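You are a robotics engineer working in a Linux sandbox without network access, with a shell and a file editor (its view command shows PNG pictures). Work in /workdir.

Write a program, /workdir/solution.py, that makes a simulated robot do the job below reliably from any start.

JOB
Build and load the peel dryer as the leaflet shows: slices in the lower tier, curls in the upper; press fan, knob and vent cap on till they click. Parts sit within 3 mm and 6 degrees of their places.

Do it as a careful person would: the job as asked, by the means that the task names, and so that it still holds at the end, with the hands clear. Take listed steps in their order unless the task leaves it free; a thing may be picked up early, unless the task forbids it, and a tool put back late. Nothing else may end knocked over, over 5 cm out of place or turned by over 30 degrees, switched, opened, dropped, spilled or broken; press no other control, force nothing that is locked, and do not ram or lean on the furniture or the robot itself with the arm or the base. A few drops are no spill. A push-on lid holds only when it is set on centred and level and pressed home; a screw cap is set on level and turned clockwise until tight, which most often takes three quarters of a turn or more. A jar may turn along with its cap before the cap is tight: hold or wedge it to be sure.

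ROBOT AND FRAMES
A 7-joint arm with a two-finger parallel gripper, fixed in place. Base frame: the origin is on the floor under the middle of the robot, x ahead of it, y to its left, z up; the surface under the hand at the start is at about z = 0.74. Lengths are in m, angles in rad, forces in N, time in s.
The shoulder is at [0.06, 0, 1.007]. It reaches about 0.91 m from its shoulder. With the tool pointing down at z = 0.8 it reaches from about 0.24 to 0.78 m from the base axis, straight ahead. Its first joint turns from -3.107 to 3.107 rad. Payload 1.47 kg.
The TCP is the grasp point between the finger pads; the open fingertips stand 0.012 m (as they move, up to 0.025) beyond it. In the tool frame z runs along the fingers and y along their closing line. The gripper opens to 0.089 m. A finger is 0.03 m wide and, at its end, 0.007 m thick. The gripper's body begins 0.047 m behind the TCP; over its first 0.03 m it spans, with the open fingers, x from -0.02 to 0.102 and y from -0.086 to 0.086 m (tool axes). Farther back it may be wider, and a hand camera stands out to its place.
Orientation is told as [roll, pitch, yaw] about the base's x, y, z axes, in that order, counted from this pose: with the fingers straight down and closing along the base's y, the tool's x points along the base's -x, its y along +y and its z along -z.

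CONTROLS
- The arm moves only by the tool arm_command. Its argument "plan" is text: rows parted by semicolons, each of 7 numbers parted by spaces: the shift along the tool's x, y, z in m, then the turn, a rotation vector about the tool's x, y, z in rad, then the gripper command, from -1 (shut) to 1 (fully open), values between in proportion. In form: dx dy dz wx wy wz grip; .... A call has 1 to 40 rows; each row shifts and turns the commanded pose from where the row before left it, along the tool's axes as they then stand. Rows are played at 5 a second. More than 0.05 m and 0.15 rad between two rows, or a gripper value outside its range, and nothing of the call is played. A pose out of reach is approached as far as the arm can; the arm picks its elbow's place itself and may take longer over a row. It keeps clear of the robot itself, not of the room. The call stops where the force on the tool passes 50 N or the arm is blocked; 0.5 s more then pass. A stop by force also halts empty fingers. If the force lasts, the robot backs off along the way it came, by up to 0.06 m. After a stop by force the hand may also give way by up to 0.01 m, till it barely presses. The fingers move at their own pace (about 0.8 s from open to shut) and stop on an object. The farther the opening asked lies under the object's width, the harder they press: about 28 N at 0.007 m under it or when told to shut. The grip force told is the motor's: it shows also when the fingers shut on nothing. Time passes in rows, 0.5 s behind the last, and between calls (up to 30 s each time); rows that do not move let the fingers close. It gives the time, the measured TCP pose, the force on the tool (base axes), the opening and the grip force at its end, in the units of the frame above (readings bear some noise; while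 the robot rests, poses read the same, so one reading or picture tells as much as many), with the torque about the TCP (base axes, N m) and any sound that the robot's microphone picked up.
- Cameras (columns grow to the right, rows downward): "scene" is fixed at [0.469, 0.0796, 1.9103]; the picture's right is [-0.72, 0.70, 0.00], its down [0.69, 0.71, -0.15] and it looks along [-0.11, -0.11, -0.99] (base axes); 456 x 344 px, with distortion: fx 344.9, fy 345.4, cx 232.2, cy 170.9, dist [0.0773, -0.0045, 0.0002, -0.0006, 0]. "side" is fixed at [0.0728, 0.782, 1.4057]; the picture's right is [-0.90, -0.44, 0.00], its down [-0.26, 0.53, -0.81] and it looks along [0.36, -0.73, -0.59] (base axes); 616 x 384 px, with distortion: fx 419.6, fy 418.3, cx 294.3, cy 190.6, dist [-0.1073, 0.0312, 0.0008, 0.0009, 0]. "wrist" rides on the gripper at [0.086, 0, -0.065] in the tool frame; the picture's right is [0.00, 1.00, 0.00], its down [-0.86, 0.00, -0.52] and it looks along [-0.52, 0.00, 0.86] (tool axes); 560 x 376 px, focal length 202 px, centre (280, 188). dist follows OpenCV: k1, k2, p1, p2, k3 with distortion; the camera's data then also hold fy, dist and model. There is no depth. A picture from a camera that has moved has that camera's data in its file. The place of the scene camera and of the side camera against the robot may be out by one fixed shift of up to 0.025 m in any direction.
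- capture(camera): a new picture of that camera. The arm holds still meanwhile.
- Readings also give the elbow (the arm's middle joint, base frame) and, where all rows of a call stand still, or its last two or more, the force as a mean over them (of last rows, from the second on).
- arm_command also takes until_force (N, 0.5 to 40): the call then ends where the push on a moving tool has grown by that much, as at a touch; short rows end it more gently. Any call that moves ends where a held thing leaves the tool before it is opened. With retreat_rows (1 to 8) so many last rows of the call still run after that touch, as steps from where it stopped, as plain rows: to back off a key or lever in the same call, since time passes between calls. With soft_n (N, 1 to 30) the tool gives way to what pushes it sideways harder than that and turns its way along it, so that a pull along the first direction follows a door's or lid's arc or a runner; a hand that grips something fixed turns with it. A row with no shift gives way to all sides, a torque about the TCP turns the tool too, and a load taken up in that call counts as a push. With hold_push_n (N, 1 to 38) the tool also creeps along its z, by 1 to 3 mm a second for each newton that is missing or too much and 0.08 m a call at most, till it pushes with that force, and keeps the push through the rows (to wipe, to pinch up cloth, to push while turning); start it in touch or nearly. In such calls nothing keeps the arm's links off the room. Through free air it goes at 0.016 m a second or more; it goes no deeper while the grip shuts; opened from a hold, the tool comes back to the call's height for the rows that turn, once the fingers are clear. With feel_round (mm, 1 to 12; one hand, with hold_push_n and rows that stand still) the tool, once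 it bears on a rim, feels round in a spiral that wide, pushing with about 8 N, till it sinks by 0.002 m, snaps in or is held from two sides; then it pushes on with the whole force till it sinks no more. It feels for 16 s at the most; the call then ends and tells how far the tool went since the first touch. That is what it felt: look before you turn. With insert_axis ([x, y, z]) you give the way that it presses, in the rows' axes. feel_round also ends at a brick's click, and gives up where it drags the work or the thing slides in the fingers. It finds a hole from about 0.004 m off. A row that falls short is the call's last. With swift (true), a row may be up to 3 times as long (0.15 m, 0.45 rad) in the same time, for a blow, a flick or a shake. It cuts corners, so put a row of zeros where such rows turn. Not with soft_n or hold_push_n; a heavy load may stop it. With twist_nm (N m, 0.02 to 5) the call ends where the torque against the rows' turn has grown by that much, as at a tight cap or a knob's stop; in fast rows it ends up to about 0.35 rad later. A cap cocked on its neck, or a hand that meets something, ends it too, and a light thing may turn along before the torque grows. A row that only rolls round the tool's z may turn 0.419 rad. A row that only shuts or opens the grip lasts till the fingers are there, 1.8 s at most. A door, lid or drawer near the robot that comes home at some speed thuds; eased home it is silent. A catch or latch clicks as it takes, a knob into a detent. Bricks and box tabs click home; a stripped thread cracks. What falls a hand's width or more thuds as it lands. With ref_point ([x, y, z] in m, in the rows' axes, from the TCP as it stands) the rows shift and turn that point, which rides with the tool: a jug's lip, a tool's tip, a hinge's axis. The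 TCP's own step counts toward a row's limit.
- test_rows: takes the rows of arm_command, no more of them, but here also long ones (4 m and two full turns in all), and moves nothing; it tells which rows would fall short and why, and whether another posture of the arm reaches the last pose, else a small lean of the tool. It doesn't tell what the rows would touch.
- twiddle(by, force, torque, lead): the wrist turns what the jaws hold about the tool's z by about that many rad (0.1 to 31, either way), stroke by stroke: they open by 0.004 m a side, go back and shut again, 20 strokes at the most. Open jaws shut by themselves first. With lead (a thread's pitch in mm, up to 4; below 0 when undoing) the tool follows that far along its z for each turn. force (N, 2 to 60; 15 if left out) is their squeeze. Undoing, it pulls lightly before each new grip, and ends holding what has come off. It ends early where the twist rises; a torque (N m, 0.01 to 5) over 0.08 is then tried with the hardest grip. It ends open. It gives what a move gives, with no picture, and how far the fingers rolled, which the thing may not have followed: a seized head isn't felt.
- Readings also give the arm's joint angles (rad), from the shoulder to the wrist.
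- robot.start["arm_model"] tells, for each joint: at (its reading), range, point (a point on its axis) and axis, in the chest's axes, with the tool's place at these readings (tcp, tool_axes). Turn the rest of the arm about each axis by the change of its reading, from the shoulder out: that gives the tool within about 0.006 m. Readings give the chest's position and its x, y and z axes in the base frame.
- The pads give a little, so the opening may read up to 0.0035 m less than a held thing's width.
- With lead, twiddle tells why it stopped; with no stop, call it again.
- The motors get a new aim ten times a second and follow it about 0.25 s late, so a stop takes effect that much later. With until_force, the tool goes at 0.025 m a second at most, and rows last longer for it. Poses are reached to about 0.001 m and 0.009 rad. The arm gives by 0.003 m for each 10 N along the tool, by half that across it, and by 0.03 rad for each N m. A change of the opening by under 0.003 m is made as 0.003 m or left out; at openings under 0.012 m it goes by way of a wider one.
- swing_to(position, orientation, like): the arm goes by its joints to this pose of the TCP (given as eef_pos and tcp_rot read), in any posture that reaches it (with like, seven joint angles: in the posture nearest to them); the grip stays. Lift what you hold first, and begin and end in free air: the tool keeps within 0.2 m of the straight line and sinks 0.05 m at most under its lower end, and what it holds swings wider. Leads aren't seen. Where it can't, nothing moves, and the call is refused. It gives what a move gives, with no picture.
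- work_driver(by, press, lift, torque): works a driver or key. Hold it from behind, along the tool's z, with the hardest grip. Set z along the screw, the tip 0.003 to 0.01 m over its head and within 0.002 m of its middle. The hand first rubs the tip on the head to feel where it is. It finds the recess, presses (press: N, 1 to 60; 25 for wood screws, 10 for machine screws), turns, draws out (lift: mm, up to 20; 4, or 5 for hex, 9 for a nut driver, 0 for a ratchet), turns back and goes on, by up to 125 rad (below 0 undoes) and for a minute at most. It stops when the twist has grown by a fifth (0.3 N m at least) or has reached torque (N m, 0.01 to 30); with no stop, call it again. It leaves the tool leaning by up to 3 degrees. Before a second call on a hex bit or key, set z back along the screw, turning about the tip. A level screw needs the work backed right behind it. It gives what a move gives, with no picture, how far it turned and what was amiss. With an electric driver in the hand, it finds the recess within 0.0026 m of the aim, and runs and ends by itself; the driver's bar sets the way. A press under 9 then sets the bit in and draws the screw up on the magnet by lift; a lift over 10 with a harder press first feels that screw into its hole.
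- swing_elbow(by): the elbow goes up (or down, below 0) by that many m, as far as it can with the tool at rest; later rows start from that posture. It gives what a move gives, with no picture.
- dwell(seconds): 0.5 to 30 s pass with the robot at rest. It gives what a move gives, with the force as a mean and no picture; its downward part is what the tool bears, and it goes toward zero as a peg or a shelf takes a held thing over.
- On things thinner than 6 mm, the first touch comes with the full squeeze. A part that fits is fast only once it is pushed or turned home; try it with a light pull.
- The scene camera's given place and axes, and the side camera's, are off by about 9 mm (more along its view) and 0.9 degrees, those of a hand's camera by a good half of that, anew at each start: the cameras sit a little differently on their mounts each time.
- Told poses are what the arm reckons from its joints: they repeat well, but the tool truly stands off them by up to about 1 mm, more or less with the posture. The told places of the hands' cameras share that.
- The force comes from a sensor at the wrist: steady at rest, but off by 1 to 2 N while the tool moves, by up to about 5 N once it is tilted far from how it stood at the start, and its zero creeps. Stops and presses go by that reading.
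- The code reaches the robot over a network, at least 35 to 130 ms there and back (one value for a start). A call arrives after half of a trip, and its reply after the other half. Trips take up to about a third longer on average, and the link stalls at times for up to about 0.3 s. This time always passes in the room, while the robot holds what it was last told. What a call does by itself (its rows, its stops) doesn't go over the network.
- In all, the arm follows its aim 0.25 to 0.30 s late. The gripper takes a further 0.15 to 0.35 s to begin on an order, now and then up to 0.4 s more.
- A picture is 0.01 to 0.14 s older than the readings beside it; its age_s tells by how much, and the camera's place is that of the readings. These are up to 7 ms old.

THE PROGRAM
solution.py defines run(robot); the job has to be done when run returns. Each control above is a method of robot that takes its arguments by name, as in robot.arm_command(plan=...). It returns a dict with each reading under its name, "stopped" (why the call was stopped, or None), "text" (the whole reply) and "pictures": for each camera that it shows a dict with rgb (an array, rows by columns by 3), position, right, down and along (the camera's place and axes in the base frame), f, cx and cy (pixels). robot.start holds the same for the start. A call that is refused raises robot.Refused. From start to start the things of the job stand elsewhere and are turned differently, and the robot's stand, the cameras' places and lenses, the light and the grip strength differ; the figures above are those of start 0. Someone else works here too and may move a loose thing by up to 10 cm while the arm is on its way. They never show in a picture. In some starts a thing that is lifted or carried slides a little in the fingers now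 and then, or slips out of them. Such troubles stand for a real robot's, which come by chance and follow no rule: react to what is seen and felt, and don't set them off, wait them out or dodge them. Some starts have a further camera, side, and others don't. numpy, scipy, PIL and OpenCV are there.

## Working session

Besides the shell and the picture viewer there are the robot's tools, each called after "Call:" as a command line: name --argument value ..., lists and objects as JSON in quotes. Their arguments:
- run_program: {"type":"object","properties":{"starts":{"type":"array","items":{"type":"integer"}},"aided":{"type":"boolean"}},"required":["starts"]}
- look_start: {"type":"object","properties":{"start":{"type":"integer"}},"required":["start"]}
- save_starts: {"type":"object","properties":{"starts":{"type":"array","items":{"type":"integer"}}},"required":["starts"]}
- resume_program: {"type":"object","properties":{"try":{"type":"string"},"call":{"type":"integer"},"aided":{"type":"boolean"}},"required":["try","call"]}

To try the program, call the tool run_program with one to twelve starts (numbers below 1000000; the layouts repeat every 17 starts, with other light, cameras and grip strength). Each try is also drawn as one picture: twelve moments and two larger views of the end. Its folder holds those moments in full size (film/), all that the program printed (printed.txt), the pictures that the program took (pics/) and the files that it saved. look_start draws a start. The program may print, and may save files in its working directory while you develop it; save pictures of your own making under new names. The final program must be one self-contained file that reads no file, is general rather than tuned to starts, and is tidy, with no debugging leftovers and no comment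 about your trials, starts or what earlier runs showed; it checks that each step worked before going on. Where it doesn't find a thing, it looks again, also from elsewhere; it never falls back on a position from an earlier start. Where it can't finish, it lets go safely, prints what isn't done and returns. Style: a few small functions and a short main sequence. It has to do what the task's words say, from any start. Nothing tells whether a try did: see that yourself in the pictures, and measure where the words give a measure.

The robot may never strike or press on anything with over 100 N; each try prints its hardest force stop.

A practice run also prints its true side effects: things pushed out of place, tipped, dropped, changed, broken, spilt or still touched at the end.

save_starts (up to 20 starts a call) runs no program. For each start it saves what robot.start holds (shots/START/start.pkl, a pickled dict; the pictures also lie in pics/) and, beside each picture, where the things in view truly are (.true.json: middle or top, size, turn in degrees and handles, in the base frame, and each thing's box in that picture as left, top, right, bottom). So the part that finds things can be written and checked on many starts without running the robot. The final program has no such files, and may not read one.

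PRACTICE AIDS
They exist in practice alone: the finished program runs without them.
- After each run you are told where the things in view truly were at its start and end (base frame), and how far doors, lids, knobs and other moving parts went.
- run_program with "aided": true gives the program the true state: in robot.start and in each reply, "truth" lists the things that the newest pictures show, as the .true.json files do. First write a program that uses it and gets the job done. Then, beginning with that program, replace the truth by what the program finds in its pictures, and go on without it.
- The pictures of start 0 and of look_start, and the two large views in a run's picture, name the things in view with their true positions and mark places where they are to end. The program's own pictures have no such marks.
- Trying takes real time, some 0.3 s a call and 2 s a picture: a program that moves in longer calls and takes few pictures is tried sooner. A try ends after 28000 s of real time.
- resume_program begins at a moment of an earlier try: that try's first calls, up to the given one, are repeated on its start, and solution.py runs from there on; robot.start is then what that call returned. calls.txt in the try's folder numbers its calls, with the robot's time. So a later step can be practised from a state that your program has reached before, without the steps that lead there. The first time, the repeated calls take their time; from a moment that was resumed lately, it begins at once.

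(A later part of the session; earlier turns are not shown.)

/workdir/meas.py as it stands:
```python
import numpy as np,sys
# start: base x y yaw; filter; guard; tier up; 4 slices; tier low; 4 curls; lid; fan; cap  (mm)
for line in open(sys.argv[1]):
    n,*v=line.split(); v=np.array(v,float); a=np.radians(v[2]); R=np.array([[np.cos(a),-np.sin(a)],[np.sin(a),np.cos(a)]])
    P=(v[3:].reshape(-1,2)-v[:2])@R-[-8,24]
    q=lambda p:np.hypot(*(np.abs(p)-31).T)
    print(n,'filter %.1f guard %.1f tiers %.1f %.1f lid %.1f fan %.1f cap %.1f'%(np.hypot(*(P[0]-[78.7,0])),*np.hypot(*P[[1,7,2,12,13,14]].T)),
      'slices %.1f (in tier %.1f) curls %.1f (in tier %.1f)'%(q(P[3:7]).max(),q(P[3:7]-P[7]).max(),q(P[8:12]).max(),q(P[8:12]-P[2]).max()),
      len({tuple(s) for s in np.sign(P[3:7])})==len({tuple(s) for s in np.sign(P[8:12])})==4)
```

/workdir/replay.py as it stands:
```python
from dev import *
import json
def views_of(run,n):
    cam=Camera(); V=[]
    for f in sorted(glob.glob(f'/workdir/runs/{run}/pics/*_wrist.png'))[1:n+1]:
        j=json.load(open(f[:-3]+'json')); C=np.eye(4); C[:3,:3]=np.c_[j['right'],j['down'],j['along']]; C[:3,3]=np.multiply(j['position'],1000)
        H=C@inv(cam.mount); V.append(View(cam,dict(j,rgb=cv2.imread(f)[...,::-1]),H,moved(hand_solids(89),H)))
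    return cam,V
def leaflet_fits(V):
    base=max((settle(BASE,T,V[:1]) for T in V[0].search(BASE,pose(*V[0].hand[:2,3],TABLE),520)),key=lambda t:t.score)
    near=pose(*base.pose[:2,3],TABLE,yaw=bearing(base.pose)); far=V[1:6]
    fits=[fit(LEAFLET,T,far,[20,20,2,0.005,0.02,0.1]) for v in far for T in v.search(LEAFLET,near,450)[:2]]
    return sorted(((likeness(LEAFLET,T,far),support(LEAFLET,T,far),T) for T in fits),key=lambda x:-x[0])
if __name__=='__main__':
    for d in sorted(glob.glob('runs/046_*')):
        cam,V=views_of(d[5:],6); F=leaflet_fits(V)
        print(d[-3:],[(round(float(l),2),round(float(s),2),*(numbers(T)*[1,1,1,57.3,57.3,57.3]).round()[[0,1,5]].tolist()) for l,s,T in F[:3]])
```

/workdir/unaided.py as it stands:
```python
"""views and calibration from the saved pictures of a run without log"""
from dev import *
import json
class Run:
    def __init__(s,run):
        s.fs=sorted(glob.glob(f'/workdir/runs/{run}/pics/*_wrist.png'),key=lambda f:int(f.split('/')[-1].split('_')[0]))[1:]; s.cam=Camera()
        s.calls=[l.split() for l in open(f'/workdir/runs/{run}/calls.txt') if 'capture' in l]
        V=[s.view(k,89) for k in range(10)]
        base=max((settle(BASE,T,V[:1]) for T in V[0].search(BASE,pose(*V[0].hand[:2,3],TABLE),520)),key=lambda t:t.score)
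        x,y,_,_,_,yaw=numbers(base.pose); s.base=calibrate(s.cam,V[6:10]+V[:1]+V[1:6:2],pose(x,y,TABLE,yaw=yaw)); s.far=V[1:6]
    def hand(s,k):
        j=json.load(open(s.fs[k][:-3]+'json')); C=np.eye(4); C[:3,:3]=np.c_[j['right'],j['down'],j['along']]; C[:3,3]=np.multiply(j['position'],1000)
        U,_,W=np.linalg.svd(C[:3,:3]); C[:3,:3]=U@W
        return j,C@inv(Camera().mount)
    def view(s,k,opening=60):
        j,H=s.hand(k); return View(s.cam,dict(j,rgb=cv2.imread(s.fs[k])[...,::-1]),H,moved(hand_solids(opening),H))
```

```bash
cd /workdir && cat > m091.txt <<'E'
267 466 -92 -89 490 -162 489 -83 491 -84 522 -114 457 -53 520 -52 459 -115 490 -84 459 -115 520 -51 522 -113 458 -53 490 -83 489 -83 490 -83
268 474 353 -45 540 321 484 376 486 376 484 419 440 375 529 375 486 332 485 375 529 375 442 375 486 330 485 419 486 376 485 376 486 376
269 394 419 -49 458 383 406 441 406 440 410 485 403 397 450 438 362 443 407 441 403 396 409 483 449 438 362 443 406 441 406 441 406 441
270 513 -91 -91 537 -162 538 -83 537 -83 568 -115 506 -52 506 -115 569 -52 537 -83 568 -114 568 -53 505 -114 505 -52 538 -82 537 -83 538 -82
271 474 -82 -95 491 -154 500 -76 500 -77 528 -111 534 -49 471 -42 465 -104 500 -77 471 -42 527 -111 466 -104 533 -48 499 -76 499 -76 499 -76
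272 440 -29 -88 466 -99 463 -20 465 -21 496 -51 495 10 432 11 434 -53 464 -21 496 -51 433 10 495 12 435 -53 464 -20 464 -21 464 -20
273 402 354 -44 469 323 413 376 413 376 368 377 412 420 455 377 412 332 413 377 413 333 369 375 412 420 456 377 414 376 413 377 414 376
274 530 6 -92 551 -65 554 12 555 13 586 43 522 -17 584 -20 524 46 554 13 588 42 525 45 521 -17 585 -18 555 14 554 13 555 14
275 422 18 -89 448 -51 445 28 446 27 416 -5 477 59 479 -5 414 57 447 27 478 -3 477 61 415 57 415 -4 445 28 446 27 445 28
276 391 279 129 329 319 378 257 377 257 373 213 382 300 422 253 334 262 378 257 381 301 421 254 373 214 333 261 377 257 378 257 377 257
277 372 326 -44 439 295 383 349 384 349 382 393 428 350 385 304 340 348 384 349 385 304 381 393 427 350 339 349 382 349 383 349 382 349
278 485 -35 -90 509 -105 509 -27 509 -27 477 4 539 -59 540 3 477 -58 509 -27 478 -58 540 5 540 -58 476 4 509 -26 509 -27 509 -26
E
python meas.py m091.txt; (python leaf.py 091 > leaf091.txt 2>&1 &); cat runs/091_start268/printed.txt; tail -30 runs/091_start268/calls.txt | cut -c1-220
```

```text
267 filter 1.3 guard 1.0 tiers 0.4 1.2 lid 0.6 fan 1.0 cap 0.6 slices 1.3 (in tier 1.6) curls 1.2 (in tier 2.1) True
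268 filter 1.4 guard 1.4 tiers 0.7 0.8 lid 0.8 fan 0.5 cap 0.8 slices 1.6 (in tier 1.3) curls 1.9 (in tier 2.2) True
269 filter 1.7 guard 0.9 tiers 0.3 1.2 lid 0.9 fan 0.9 cap 0.9 slices 1.4 (in tier 1.7) curls 1.8 (in tier 1.3) True
270 filter 1.2 guard 1.0 tiers 0.4 0.4 lid 1.7 fan 0.4 cap 1.7 slices 1.2 (in tier 1.6) curls 1.7 (in tier 1.6) True
271 filter 0.9 guard 1.4 tiers 1.6 1.6 lid 0.4 fan 0.4 cap 0.4 slices 2.1 (in tier 1.8) curls 1.3 (in tier 1.6) True
272 filter 0.5 guard 0.7 tiers 0.9 1.5 lid 0.3 fan 0.9 cap 0.3 slices 2.4 (in tier 2.1) curls 1.4 (in tier 1.1) True
273 filter 1.0 guard 0.8 tiers 0.2 0.8 lid 1.4 fan 0.2 cap 1.4 slices 2.0 (in tier 2.1) curls 1.1 (in tier 1.1) True
274 filter 0.7 guard 1.2 tiers 0.3 0.8 lid 1.1 fan 0.3 cap 1.1 slices 1.1 (in tier 0.9) curls 2.0 (in tier 1.9) True
275 filter 1.5 guard 1.8 tiers 1.3 0.6 lid 1.8 fan 0.6 cap 1.8 slices 1.9 (in tier 1.6) curls 3.1 (in tier 2.5) True
276 filter 1.2 guard 0.9 tiers 0.9 0.8 lid 0.8 fan 0.9 cap 0.8 slices 1.3 (in tier 0.8) curls 1.5 (in tier 1.6) True
277 filter 1.0 guard 0.2 tiers 1.1 1.1 lid 0.9 fan 0.2 cap 0.9 slices 1.6 (in tier 1.2) curls 1.6 (in tier 2.2) True
278 filter 0.7 guard 0.0 tiers 0.0 0.0 lid 1.0 fan 0.0 cap 1.0 slices 1.4 (in tier 1.4) curls 2.0 (in tier 2.0) True
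Trying again: the fingers missed the slice.
Trying again: the fingers missed the curl.
Trying again: the part slipped out of the fingers.
Stopped: the fingers cannot reach the part. Not done: centring the stack.
786 1375.0 s arm_command
787 1376.0 s arm_command
788 1377.0 s arm_command
789 1378.0 s arm_command
790 1379.1 s arm_command
791 1380.1 s arm_command
792 1382.3 s arm_command
793 1385.1 s arm_command
794 1387.1 s arm_command
795 1389.2 s swing_to
796 1390.2 s dwell
797 1390.3 s capture
798 1392.3 s swing_to
799 1393.4 s dwell
800 1393.5 s capture
801 1395.7 s arm_command
802 1396.9 s swing_to
803 1402.3 s arm_command
804 1404.0 s arm_command
805 1405.6 s arm_command
806 1409.2 s arm_command
807 1410.6 s swing_to
808 1411.7 s dwell
809 1411.7 s capture
810 1412.9 s swing_to
811 1414.0 s dwell
812 1414.1 s capture
813 1415.9 s arm_command
814 1417.9 s arm_command
815 1419.3 s arm_command
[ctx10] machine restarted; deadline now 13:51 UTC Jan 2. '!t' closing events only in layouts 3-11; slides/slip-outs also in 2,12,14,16
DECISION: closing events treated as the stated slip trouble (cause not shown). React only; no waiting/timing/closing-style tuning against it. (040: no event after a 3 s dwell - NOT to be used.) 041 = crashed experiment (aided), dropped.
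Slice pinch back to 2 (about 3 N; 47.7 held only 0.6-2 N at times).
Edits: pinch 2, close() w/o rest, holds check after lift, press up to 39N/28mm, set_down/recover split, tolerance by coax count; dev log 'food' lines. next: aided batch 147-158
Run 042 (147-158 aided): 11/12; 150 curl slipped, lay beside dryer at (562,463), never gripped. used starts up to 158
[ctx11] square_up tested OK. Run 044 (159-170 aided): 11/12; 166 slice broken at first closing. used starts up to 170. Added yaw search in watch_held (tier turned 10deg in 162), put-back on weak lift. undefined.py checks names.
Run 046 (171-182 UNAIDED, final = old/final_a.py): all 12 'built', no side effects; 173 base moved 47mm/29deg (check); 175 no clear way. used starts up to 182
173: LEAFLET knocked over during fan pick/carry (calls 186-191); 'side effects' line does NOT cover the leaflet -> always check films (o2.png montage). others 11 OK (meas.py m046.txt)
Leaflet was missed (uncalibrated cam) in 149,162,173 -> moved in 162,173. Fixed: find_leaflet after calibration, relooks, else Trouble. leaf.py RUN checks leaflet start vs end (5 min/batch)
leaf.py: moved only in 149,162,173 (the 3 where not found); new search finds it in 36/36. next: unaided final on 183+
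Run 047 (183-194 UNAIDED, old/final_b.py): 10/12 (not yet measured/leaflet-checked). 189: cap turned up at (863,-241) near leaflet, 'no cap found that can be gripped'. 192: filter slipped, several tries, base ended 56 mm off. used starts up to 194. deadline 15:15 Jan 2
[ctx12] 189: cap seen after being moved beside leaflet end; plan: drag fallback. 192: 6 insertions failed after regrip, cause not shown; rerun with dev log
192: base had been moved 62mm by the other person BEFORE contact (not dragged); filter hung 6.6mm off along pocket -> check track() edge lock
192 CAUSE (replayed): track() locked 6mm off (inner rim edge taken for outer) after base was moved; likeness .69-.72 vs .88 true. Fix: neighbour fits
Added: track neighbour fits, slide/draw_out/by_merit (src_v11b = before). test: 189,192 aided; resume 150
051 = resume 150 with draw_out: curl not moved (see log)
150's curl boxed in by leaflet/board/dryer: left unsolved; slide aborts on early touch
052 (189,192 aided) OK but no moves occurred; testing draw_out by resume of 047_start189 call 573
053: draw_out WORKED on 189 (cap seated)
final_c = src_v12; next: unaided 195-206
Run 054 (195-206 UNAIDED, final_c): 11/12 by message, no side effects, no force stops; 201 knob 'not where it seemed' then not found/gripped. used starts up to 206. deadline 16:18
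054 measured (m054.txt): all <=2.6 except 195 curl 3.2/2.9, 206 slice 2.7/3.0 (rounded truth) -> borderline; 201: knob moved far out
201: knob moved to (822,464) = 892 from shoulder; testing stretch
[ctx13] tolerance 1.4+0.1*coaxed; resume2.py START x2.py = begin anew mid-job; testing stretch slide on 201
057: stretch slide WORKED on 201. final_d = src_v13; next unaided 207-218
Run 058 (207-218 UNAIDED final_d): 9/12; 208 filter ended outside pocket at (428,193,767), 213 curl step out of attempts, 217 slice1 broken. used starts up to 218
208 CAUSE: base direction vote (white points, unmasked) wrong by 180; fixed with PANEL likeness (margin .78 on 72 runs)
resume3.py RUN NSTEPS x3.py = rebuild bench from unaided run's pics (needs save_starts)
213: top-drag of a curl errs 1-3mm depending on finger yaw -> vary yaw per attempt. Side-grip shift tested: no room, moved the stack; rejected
```

View /workdir/runs/091_start268/film.png

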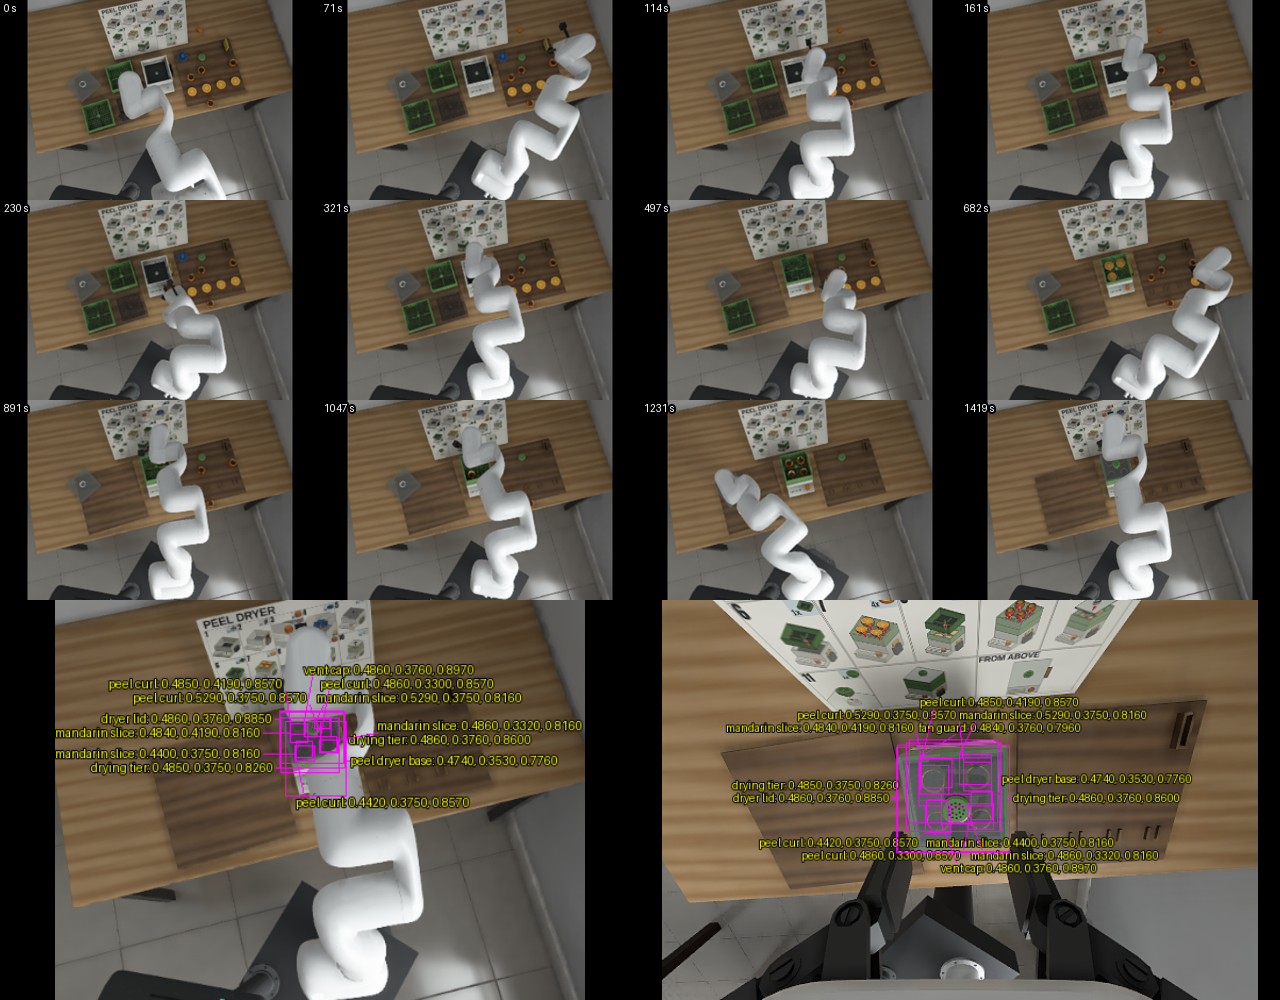

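```bash
cd /workdir && grep -n "cannot reach the part" -B25 -A6 solution.py | sed -n 1,120p; grep -n "centring the stack" -B30 -A30 solution.py
```

```text
1136-    options = [(cost + 0.5 * rank, pose(*spot[:2, 3], yaw=yaw) @ hand) for cost, hand in rests(kind, bench.held.pose, points)
1137-               for rank, spot in enumerate(spots[:5]) for yaw in np.arange(12) * pi / 6]
1138-
1139-    def extra(T, _):
1140-        return crowding(points, [T, T @ pose(z=25)], solids) if bench.arm.reaches(T, pose(z=40) @ T) else np.inf
1141-
1142-    hand = cheapest([(cost + awkwardness(T), T) for cost, T in options], extra)[1]
1143-    if hand is None:
1144-        raise Trouble(f"there is no place to set the {kind.name} down")
1145-    return pose(z=TABLE + 21 - apply(hand, points)[:, 2].min()) @ hand
1146-
1147-
1148-# ---------------------------------------------------------------- sliding
1149-
1150-def reach_down(bench, tips, opening, shift=pose()):
1151-    """Brings the fingers over the one of these fingertip poses that leaves most room, shifted too. Returns the hand's pose there."""
1152-    points, solids, hands = hand_points(opening), np.array(bench.obstacles()), [T @ pose(z=fingertip(opening)) for T in tips]
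1153-
1154-    def extra(T, _):
1155-        way = [T, shift @ T, pose(z=70) @ T, pose(z=60) @ shift @ T]
1156-        within = bench.arm.reaches(*way[2:]) and all(bench.arm.joints_for(low, bend=0.45) is not None for low in way[:2])
1157-        return crowding(points, way, solids) if within and not grounded(T, points) else np.inf
1158-
1159-    hand = cheapest([(awkwardness(T), T) for T in hands], extra)[1]
1160-    if hand is None:
1161:        raise Trouble("the fingers cannot reach the part")
1162-    bench.arm.grip(opening)
1163-    bench.travel(pose(z=70) @ hand)
1164-    return hand
1165-
1166-
1167-def slide(bench, tips, opening, shift):
1489-
1490-
1491-def square_up(bench):
1492-    """Centres the stack, whose joints have play, over the housing: the fingers pinch the cap where it belongs."""
1493-    arm, step = bench.arm, STEPS[-1]
1494-    for _ in range(4):
1495-        views, place = look_over(bench, step), bench.footing @ step.seats[0]
1496-        x, y = (fit(CAP, bench.base @ step.seats[0], views, [4, 4, 1, 0.002, 0.002, 0]) - place)[:2, 3]
1497-        if np.hypot(x, y) < 1.3:
1498-            return
1499-        hand = reach_down(bench, [pose(*place[:3, 3], yaw=np.arctan2(y, x) + turn) @ pose(z=13) for turn in (-pi / 2, pi / 2)], 52)
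1500-        if arm.move(hand, 3, until_force=3):
1501-            arm.grip(34)
1502-            arm.grip(52)
1503-        arm.move(pose(z=70) @ arm.aim, 5)
1504-    raise Trouble("the stack does not stay in the middle")
1505-
1506-
1507-def run(robot):
1508-    bench, left = Bench(robot), list(STEPS)
1509-    try:
1510-        bench.begin()
1511-        while left:
1512-            carry_out(bench, left[0])
1513-            left.pop(0)
1514-        square_up(bench)
1515-        print("The dryer is built and loaded.")
1516-    except Trouble as trouble:
1517-        with suppress(Trouble):
1518-            set_down(bench)
1519:        print(f"Stopped: {trouble}. Not done: {', '.join(step.kind.name for step in left) or 'centring the stack'}.")
```

```bash
cd /workdir && cat t30.py; ls runs/091_start275 runs/091_start275/pics | head -20
```

```text
from unaided import *
import sys
for run in sys.argv[1:]:
    r=Run(run); print(run)
    H=[r.hand(k)[1] for k in range(len(r.fs))]; seen=[]
    for k in range(12,len(H)-1):
        for kind,z,tz,step in ((SLICE,73,66,STEPS[5]),(CURL,107,100,STEPS[7])):
            mid=r.base@pose(z=z)
            if abs(H[k][2,3]-mid[2,3]-150)<4 and abs(H[k+1][2,3]-mid[2,3]-120)<4 and abs(apart(H[k],mid)-50)<6 and abs(apart(H[k+1],mid)-35)<6:
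                vs=[r.view(k,50),r.view(k+1,50)]
                T=fit(TIER,r.base@pose(z=tz),vs,[5,5,.7,.002,.002,.05]); base=T@pose(z=-tz)
                vs=[v.behind(moved(TIER.solids,T)) for v in vs]; out=[]
                for seat in step.seats:
                    F=fit(SEATED[kind],base@seat,vs,[3,3,.2,.002,.002,0]); s=likeness(kind,F,vs,TRUST)
                    out.append(f'({(inv(base@seat)@F)[0,3]:5.1f},{(inv(base@seat)@F)[1,3]:5.1f}) {s:.2f}' if s>.45 else ' '*18)
                print(' ',k,kind.name[0],'tier',(inv(r.base)@base)[:2,3].round(1),*out)
runs/091_start275:
calls.txt
film
film.png
pics
printed.txt
solution.py

runs/091_start275/pics:
000_scene.json
000_scene.png
000_side.json
000_side.png
000_wrist.json
000_wrist.png
003_wrist.json
003_wrist.png
007_wrist.json
007_wrist.png
010_wrist.json
```

```bash
cd /workdir; cat unaided.py; sleep 200; cat leaf091.txt
```

```text
"""views and calibration from the saved pictures of a run without log"""
from dev import *
import json
class Run:
    def __init__(s,run):
        s.fs=sorted(glob.glob(f'/workdir/runs/{run}/pics/*_wrist.png'),key=lambda f:int(f.split('/')[-1].split('_')[0]))[1:]; s.cam=Camera()
        s.calls=[l.split() for l in open(f'/workdir/runs/{run}/calls.txt') if 'capture' in l]
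        V=[s.view(k,89) for k in range(10)]
        base=max((settle(BASE,T,V[:1]) for T in V[0].search(BASE,pose(*V[0].hand[:2,3],TABLE),520)),key=lambda t:t.score)
        x,y,_,_,_,yaw=numbers(base.pose); s.base=calibrate(s.cam,V[6:10]+V[:1]+V[1:6:2],pose(x,y,TABLE,yaw=yaw)); s.far=V[1:6]
    def hand(s,k):
        j=json.load(open(s.fs[k][:-3]+'json')); C=np.eye(4); C[:3,:3]=np.c_[j['right'],j['down'],j['along']]; C[:3,3]=np.multiply(j['position'],1000)
        U,_,W=np.linalg.svd(C[:3,:3]); C[:3,:3]=U@W
        return j,C@inv(Camera().mount)
    def view(s,k,opening=60):
        j,H=s.hand(k); return View(s.cam,dict(j,rgb=cv2.imread(s.fs[k])[...,::-1]),H,moved(hand_solids(opening),H))
267 found 0.97 in 5s end: 8 views, support 0.97, moved 2 mm 0.2 deg
268 found 0.99 in 5s end: 11 views, support 1.01, moved 1 mm 0.3 deg
269 found 0.99 in 5s end: 8 views, support 0.96, moved 0 mm 0.4 deg
270 found 0.92 in 5s end: 12 views, support 0.93, moved 0 mm 0.6 deg
271 found 0.96 in 5s end: 7 views, support 0.98, moved 1 mm 0.3 deg
272 found 0.96 in 5s end: 6 views, support 0.97, moved 0 mm 0.4 deg
273 found 0.92 in 5s end: 10 views, support 0.82, moved 0 mm 0.1 deg
274 found 0.98 in 5s end: 8 views, support 0.99, moved 0 mm 0.2 deg
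275 found 0.99 in 5s end: 9 views, support 0.98, moved 0 mm 0.3 deg
276 found 0.98 in 5s end: 6 views, support 0.71, moved 0 mm 0.4 deg
277 found 0.98 in 5s end: 11 views, support 1.00, moved 0 mm 0.3 deg
278 found 0.91 in 5s end: 13 views, support 0.97, moved 0 mm 0.2 deg
```

Call:
save_starts --starts '[275,268]'

```text
shots/275: start.pkl, pics/000_scene.true.json, pics/000_wrist.true.json, pics/000_side.true.json
shots/268: start.pkl, pics/000_scene.true.json, pics/000_wrist.true.json, pics/000_side.true.json
```

```bash
cd /workdir && timeout 500 python t30.py 091_start275 2>&1 | tail -12
python - <<'E'
import cv2,glob,numpy as np
ims=[]
for s in range(267,279):
    fs=sorted(glob.glob(f'runs/091_start{s}/film/*'))
    if s==267: print(fs)
E
```

```text
  81 c tier [-1.  1.]                                       ( -3.8, -0.8) 0.76                   
  83 c tier [-0.9  1. ]                                       ( -1.7,  0.8) 0.77                   
  85 c tier [-0.9  0.9]                                       ( -0.1,  1.6) 0.74                   
  89 c tier [-1.  1.]                                       ( -0.1,  1.6) 0.71                   
  95 c tier [-0.7  1. ] ( -0.0, -1.1) 0.74                    ( -0.2,  1.6) 0.74                   
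  101 c tier [-0.8  0.9] ( -0.0, -1.0) 0.74 ( -0.1,  0.4) 0.73 ( -0.1,  1.7) 0.71                   
  103 c tier [-0.9  1. ] (  0.0, -1.1) 0.74 ( -0.1,  0.4) 0.75 ( -4.2,  2.3) 0.74                   
  105 c tier [-0.8  1.1] ( -0.0, -1.1) 0.76 ( -0.1,  0.4) 0.75 ( -2.3,  0.6) 0.78                   
  107 c tier [-0.7  0.9] (  0.0, -1.0) 0.76 ( -0.1,  0.5) 0.75 ( -4.4,  0.9) 0.69                   
  109 c tier [-0.8  1. ] (  0.0, -1.0) 0.74 ( -0.0,  0.5) 0.76 ( -2.7,  0.6) 0.74                   
  111 c tier [-0.8  1.1] (  0.0, -1.1) 0.75 ( -0.1,  0.3) 0.74 ( -1.2, -0.3) 0.74                   
  117 c tier [-0.9  1.1] (  0.0, -1.1) 0.78 ( -0.1,  0.4) 0.70 ( -1.1, -0.4) 0.69 (  0.8,  0.7) 0.79
['runs/091_start267/film/00_0s.png', 'runs/091_start267/film/01_70s.png', 'runs/091_start267/film/02_100s.png', 'runs/091_start267/film/03_148s.png', 'runs/091_start267/film/04_209s.png', 'runs/091_start267/film/05_262s.png', 'runs/091_start267/film/06_375s.png', 'runs/091_start267/film/07_466s.png', 'runs/091_start267/film/08_646s.png', 'runs/091_start267/film/09_889s.png', 'runs/091_start267/film/10_989s.png', 'runs/091_start267/film/11_1129s.png']
```

```bash
cd /workdir && python - <<'E'
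import cv2,glob,numpy as np
ims=[]
for s in range(267,279):
    fs=sorted(glob.glob(f'runs/091_start{s}/pics/*_wrist.png'),key=lambda f:int(f.split('/')[-1].split('_')[0]))
    im=cv2.imread(fs[-1]); im=cv2.resize(im[20:340,120:440],(400,400),interpolation=cv2.INTER_CUBIC)
    cv2.putText(im,str(s),(5,22),0,.7,(0,255,255),2); ims.append(im)
cv2.imwrite('o.png',np.vstack([np.hstack(ims[i:i+4]) for i in (0,4,8)]))
ims=[]
for s in range(267,279):
    fs=sorted(glob.glob(f'runs/091_start{s}/film/*'))
    im=cv2.imread(fs[-1]); im=cv2.resize(im,(456,344))
    cv2.putText(im,str(s),(5,22),0,.7,(0,255,255),2); ims.append(im)
cv2.imwrite('o2.png',np.vstack([np.hstack(ims[i:i+4]) for i in (0,4,8)]))
E
grep -n "snap\|heard" solution.py
```

```text
633:        self.sounds += str(reply.get("heard") or "")
1360:    if step.top and "snap" not in arm.sounds:
1397:    if "snap" in arm.sounds:
1404:    while touched and "snap" not in arm.sounds and (arm.force - rest)[2] < 39 and (hand - target)[2, 3] < 28:
1413:    return "snap" in arm.sounds if step.clicks else down
1466:    """Does one step of the leaflet, trying again until it is seen, felt or heard to be done."""
```

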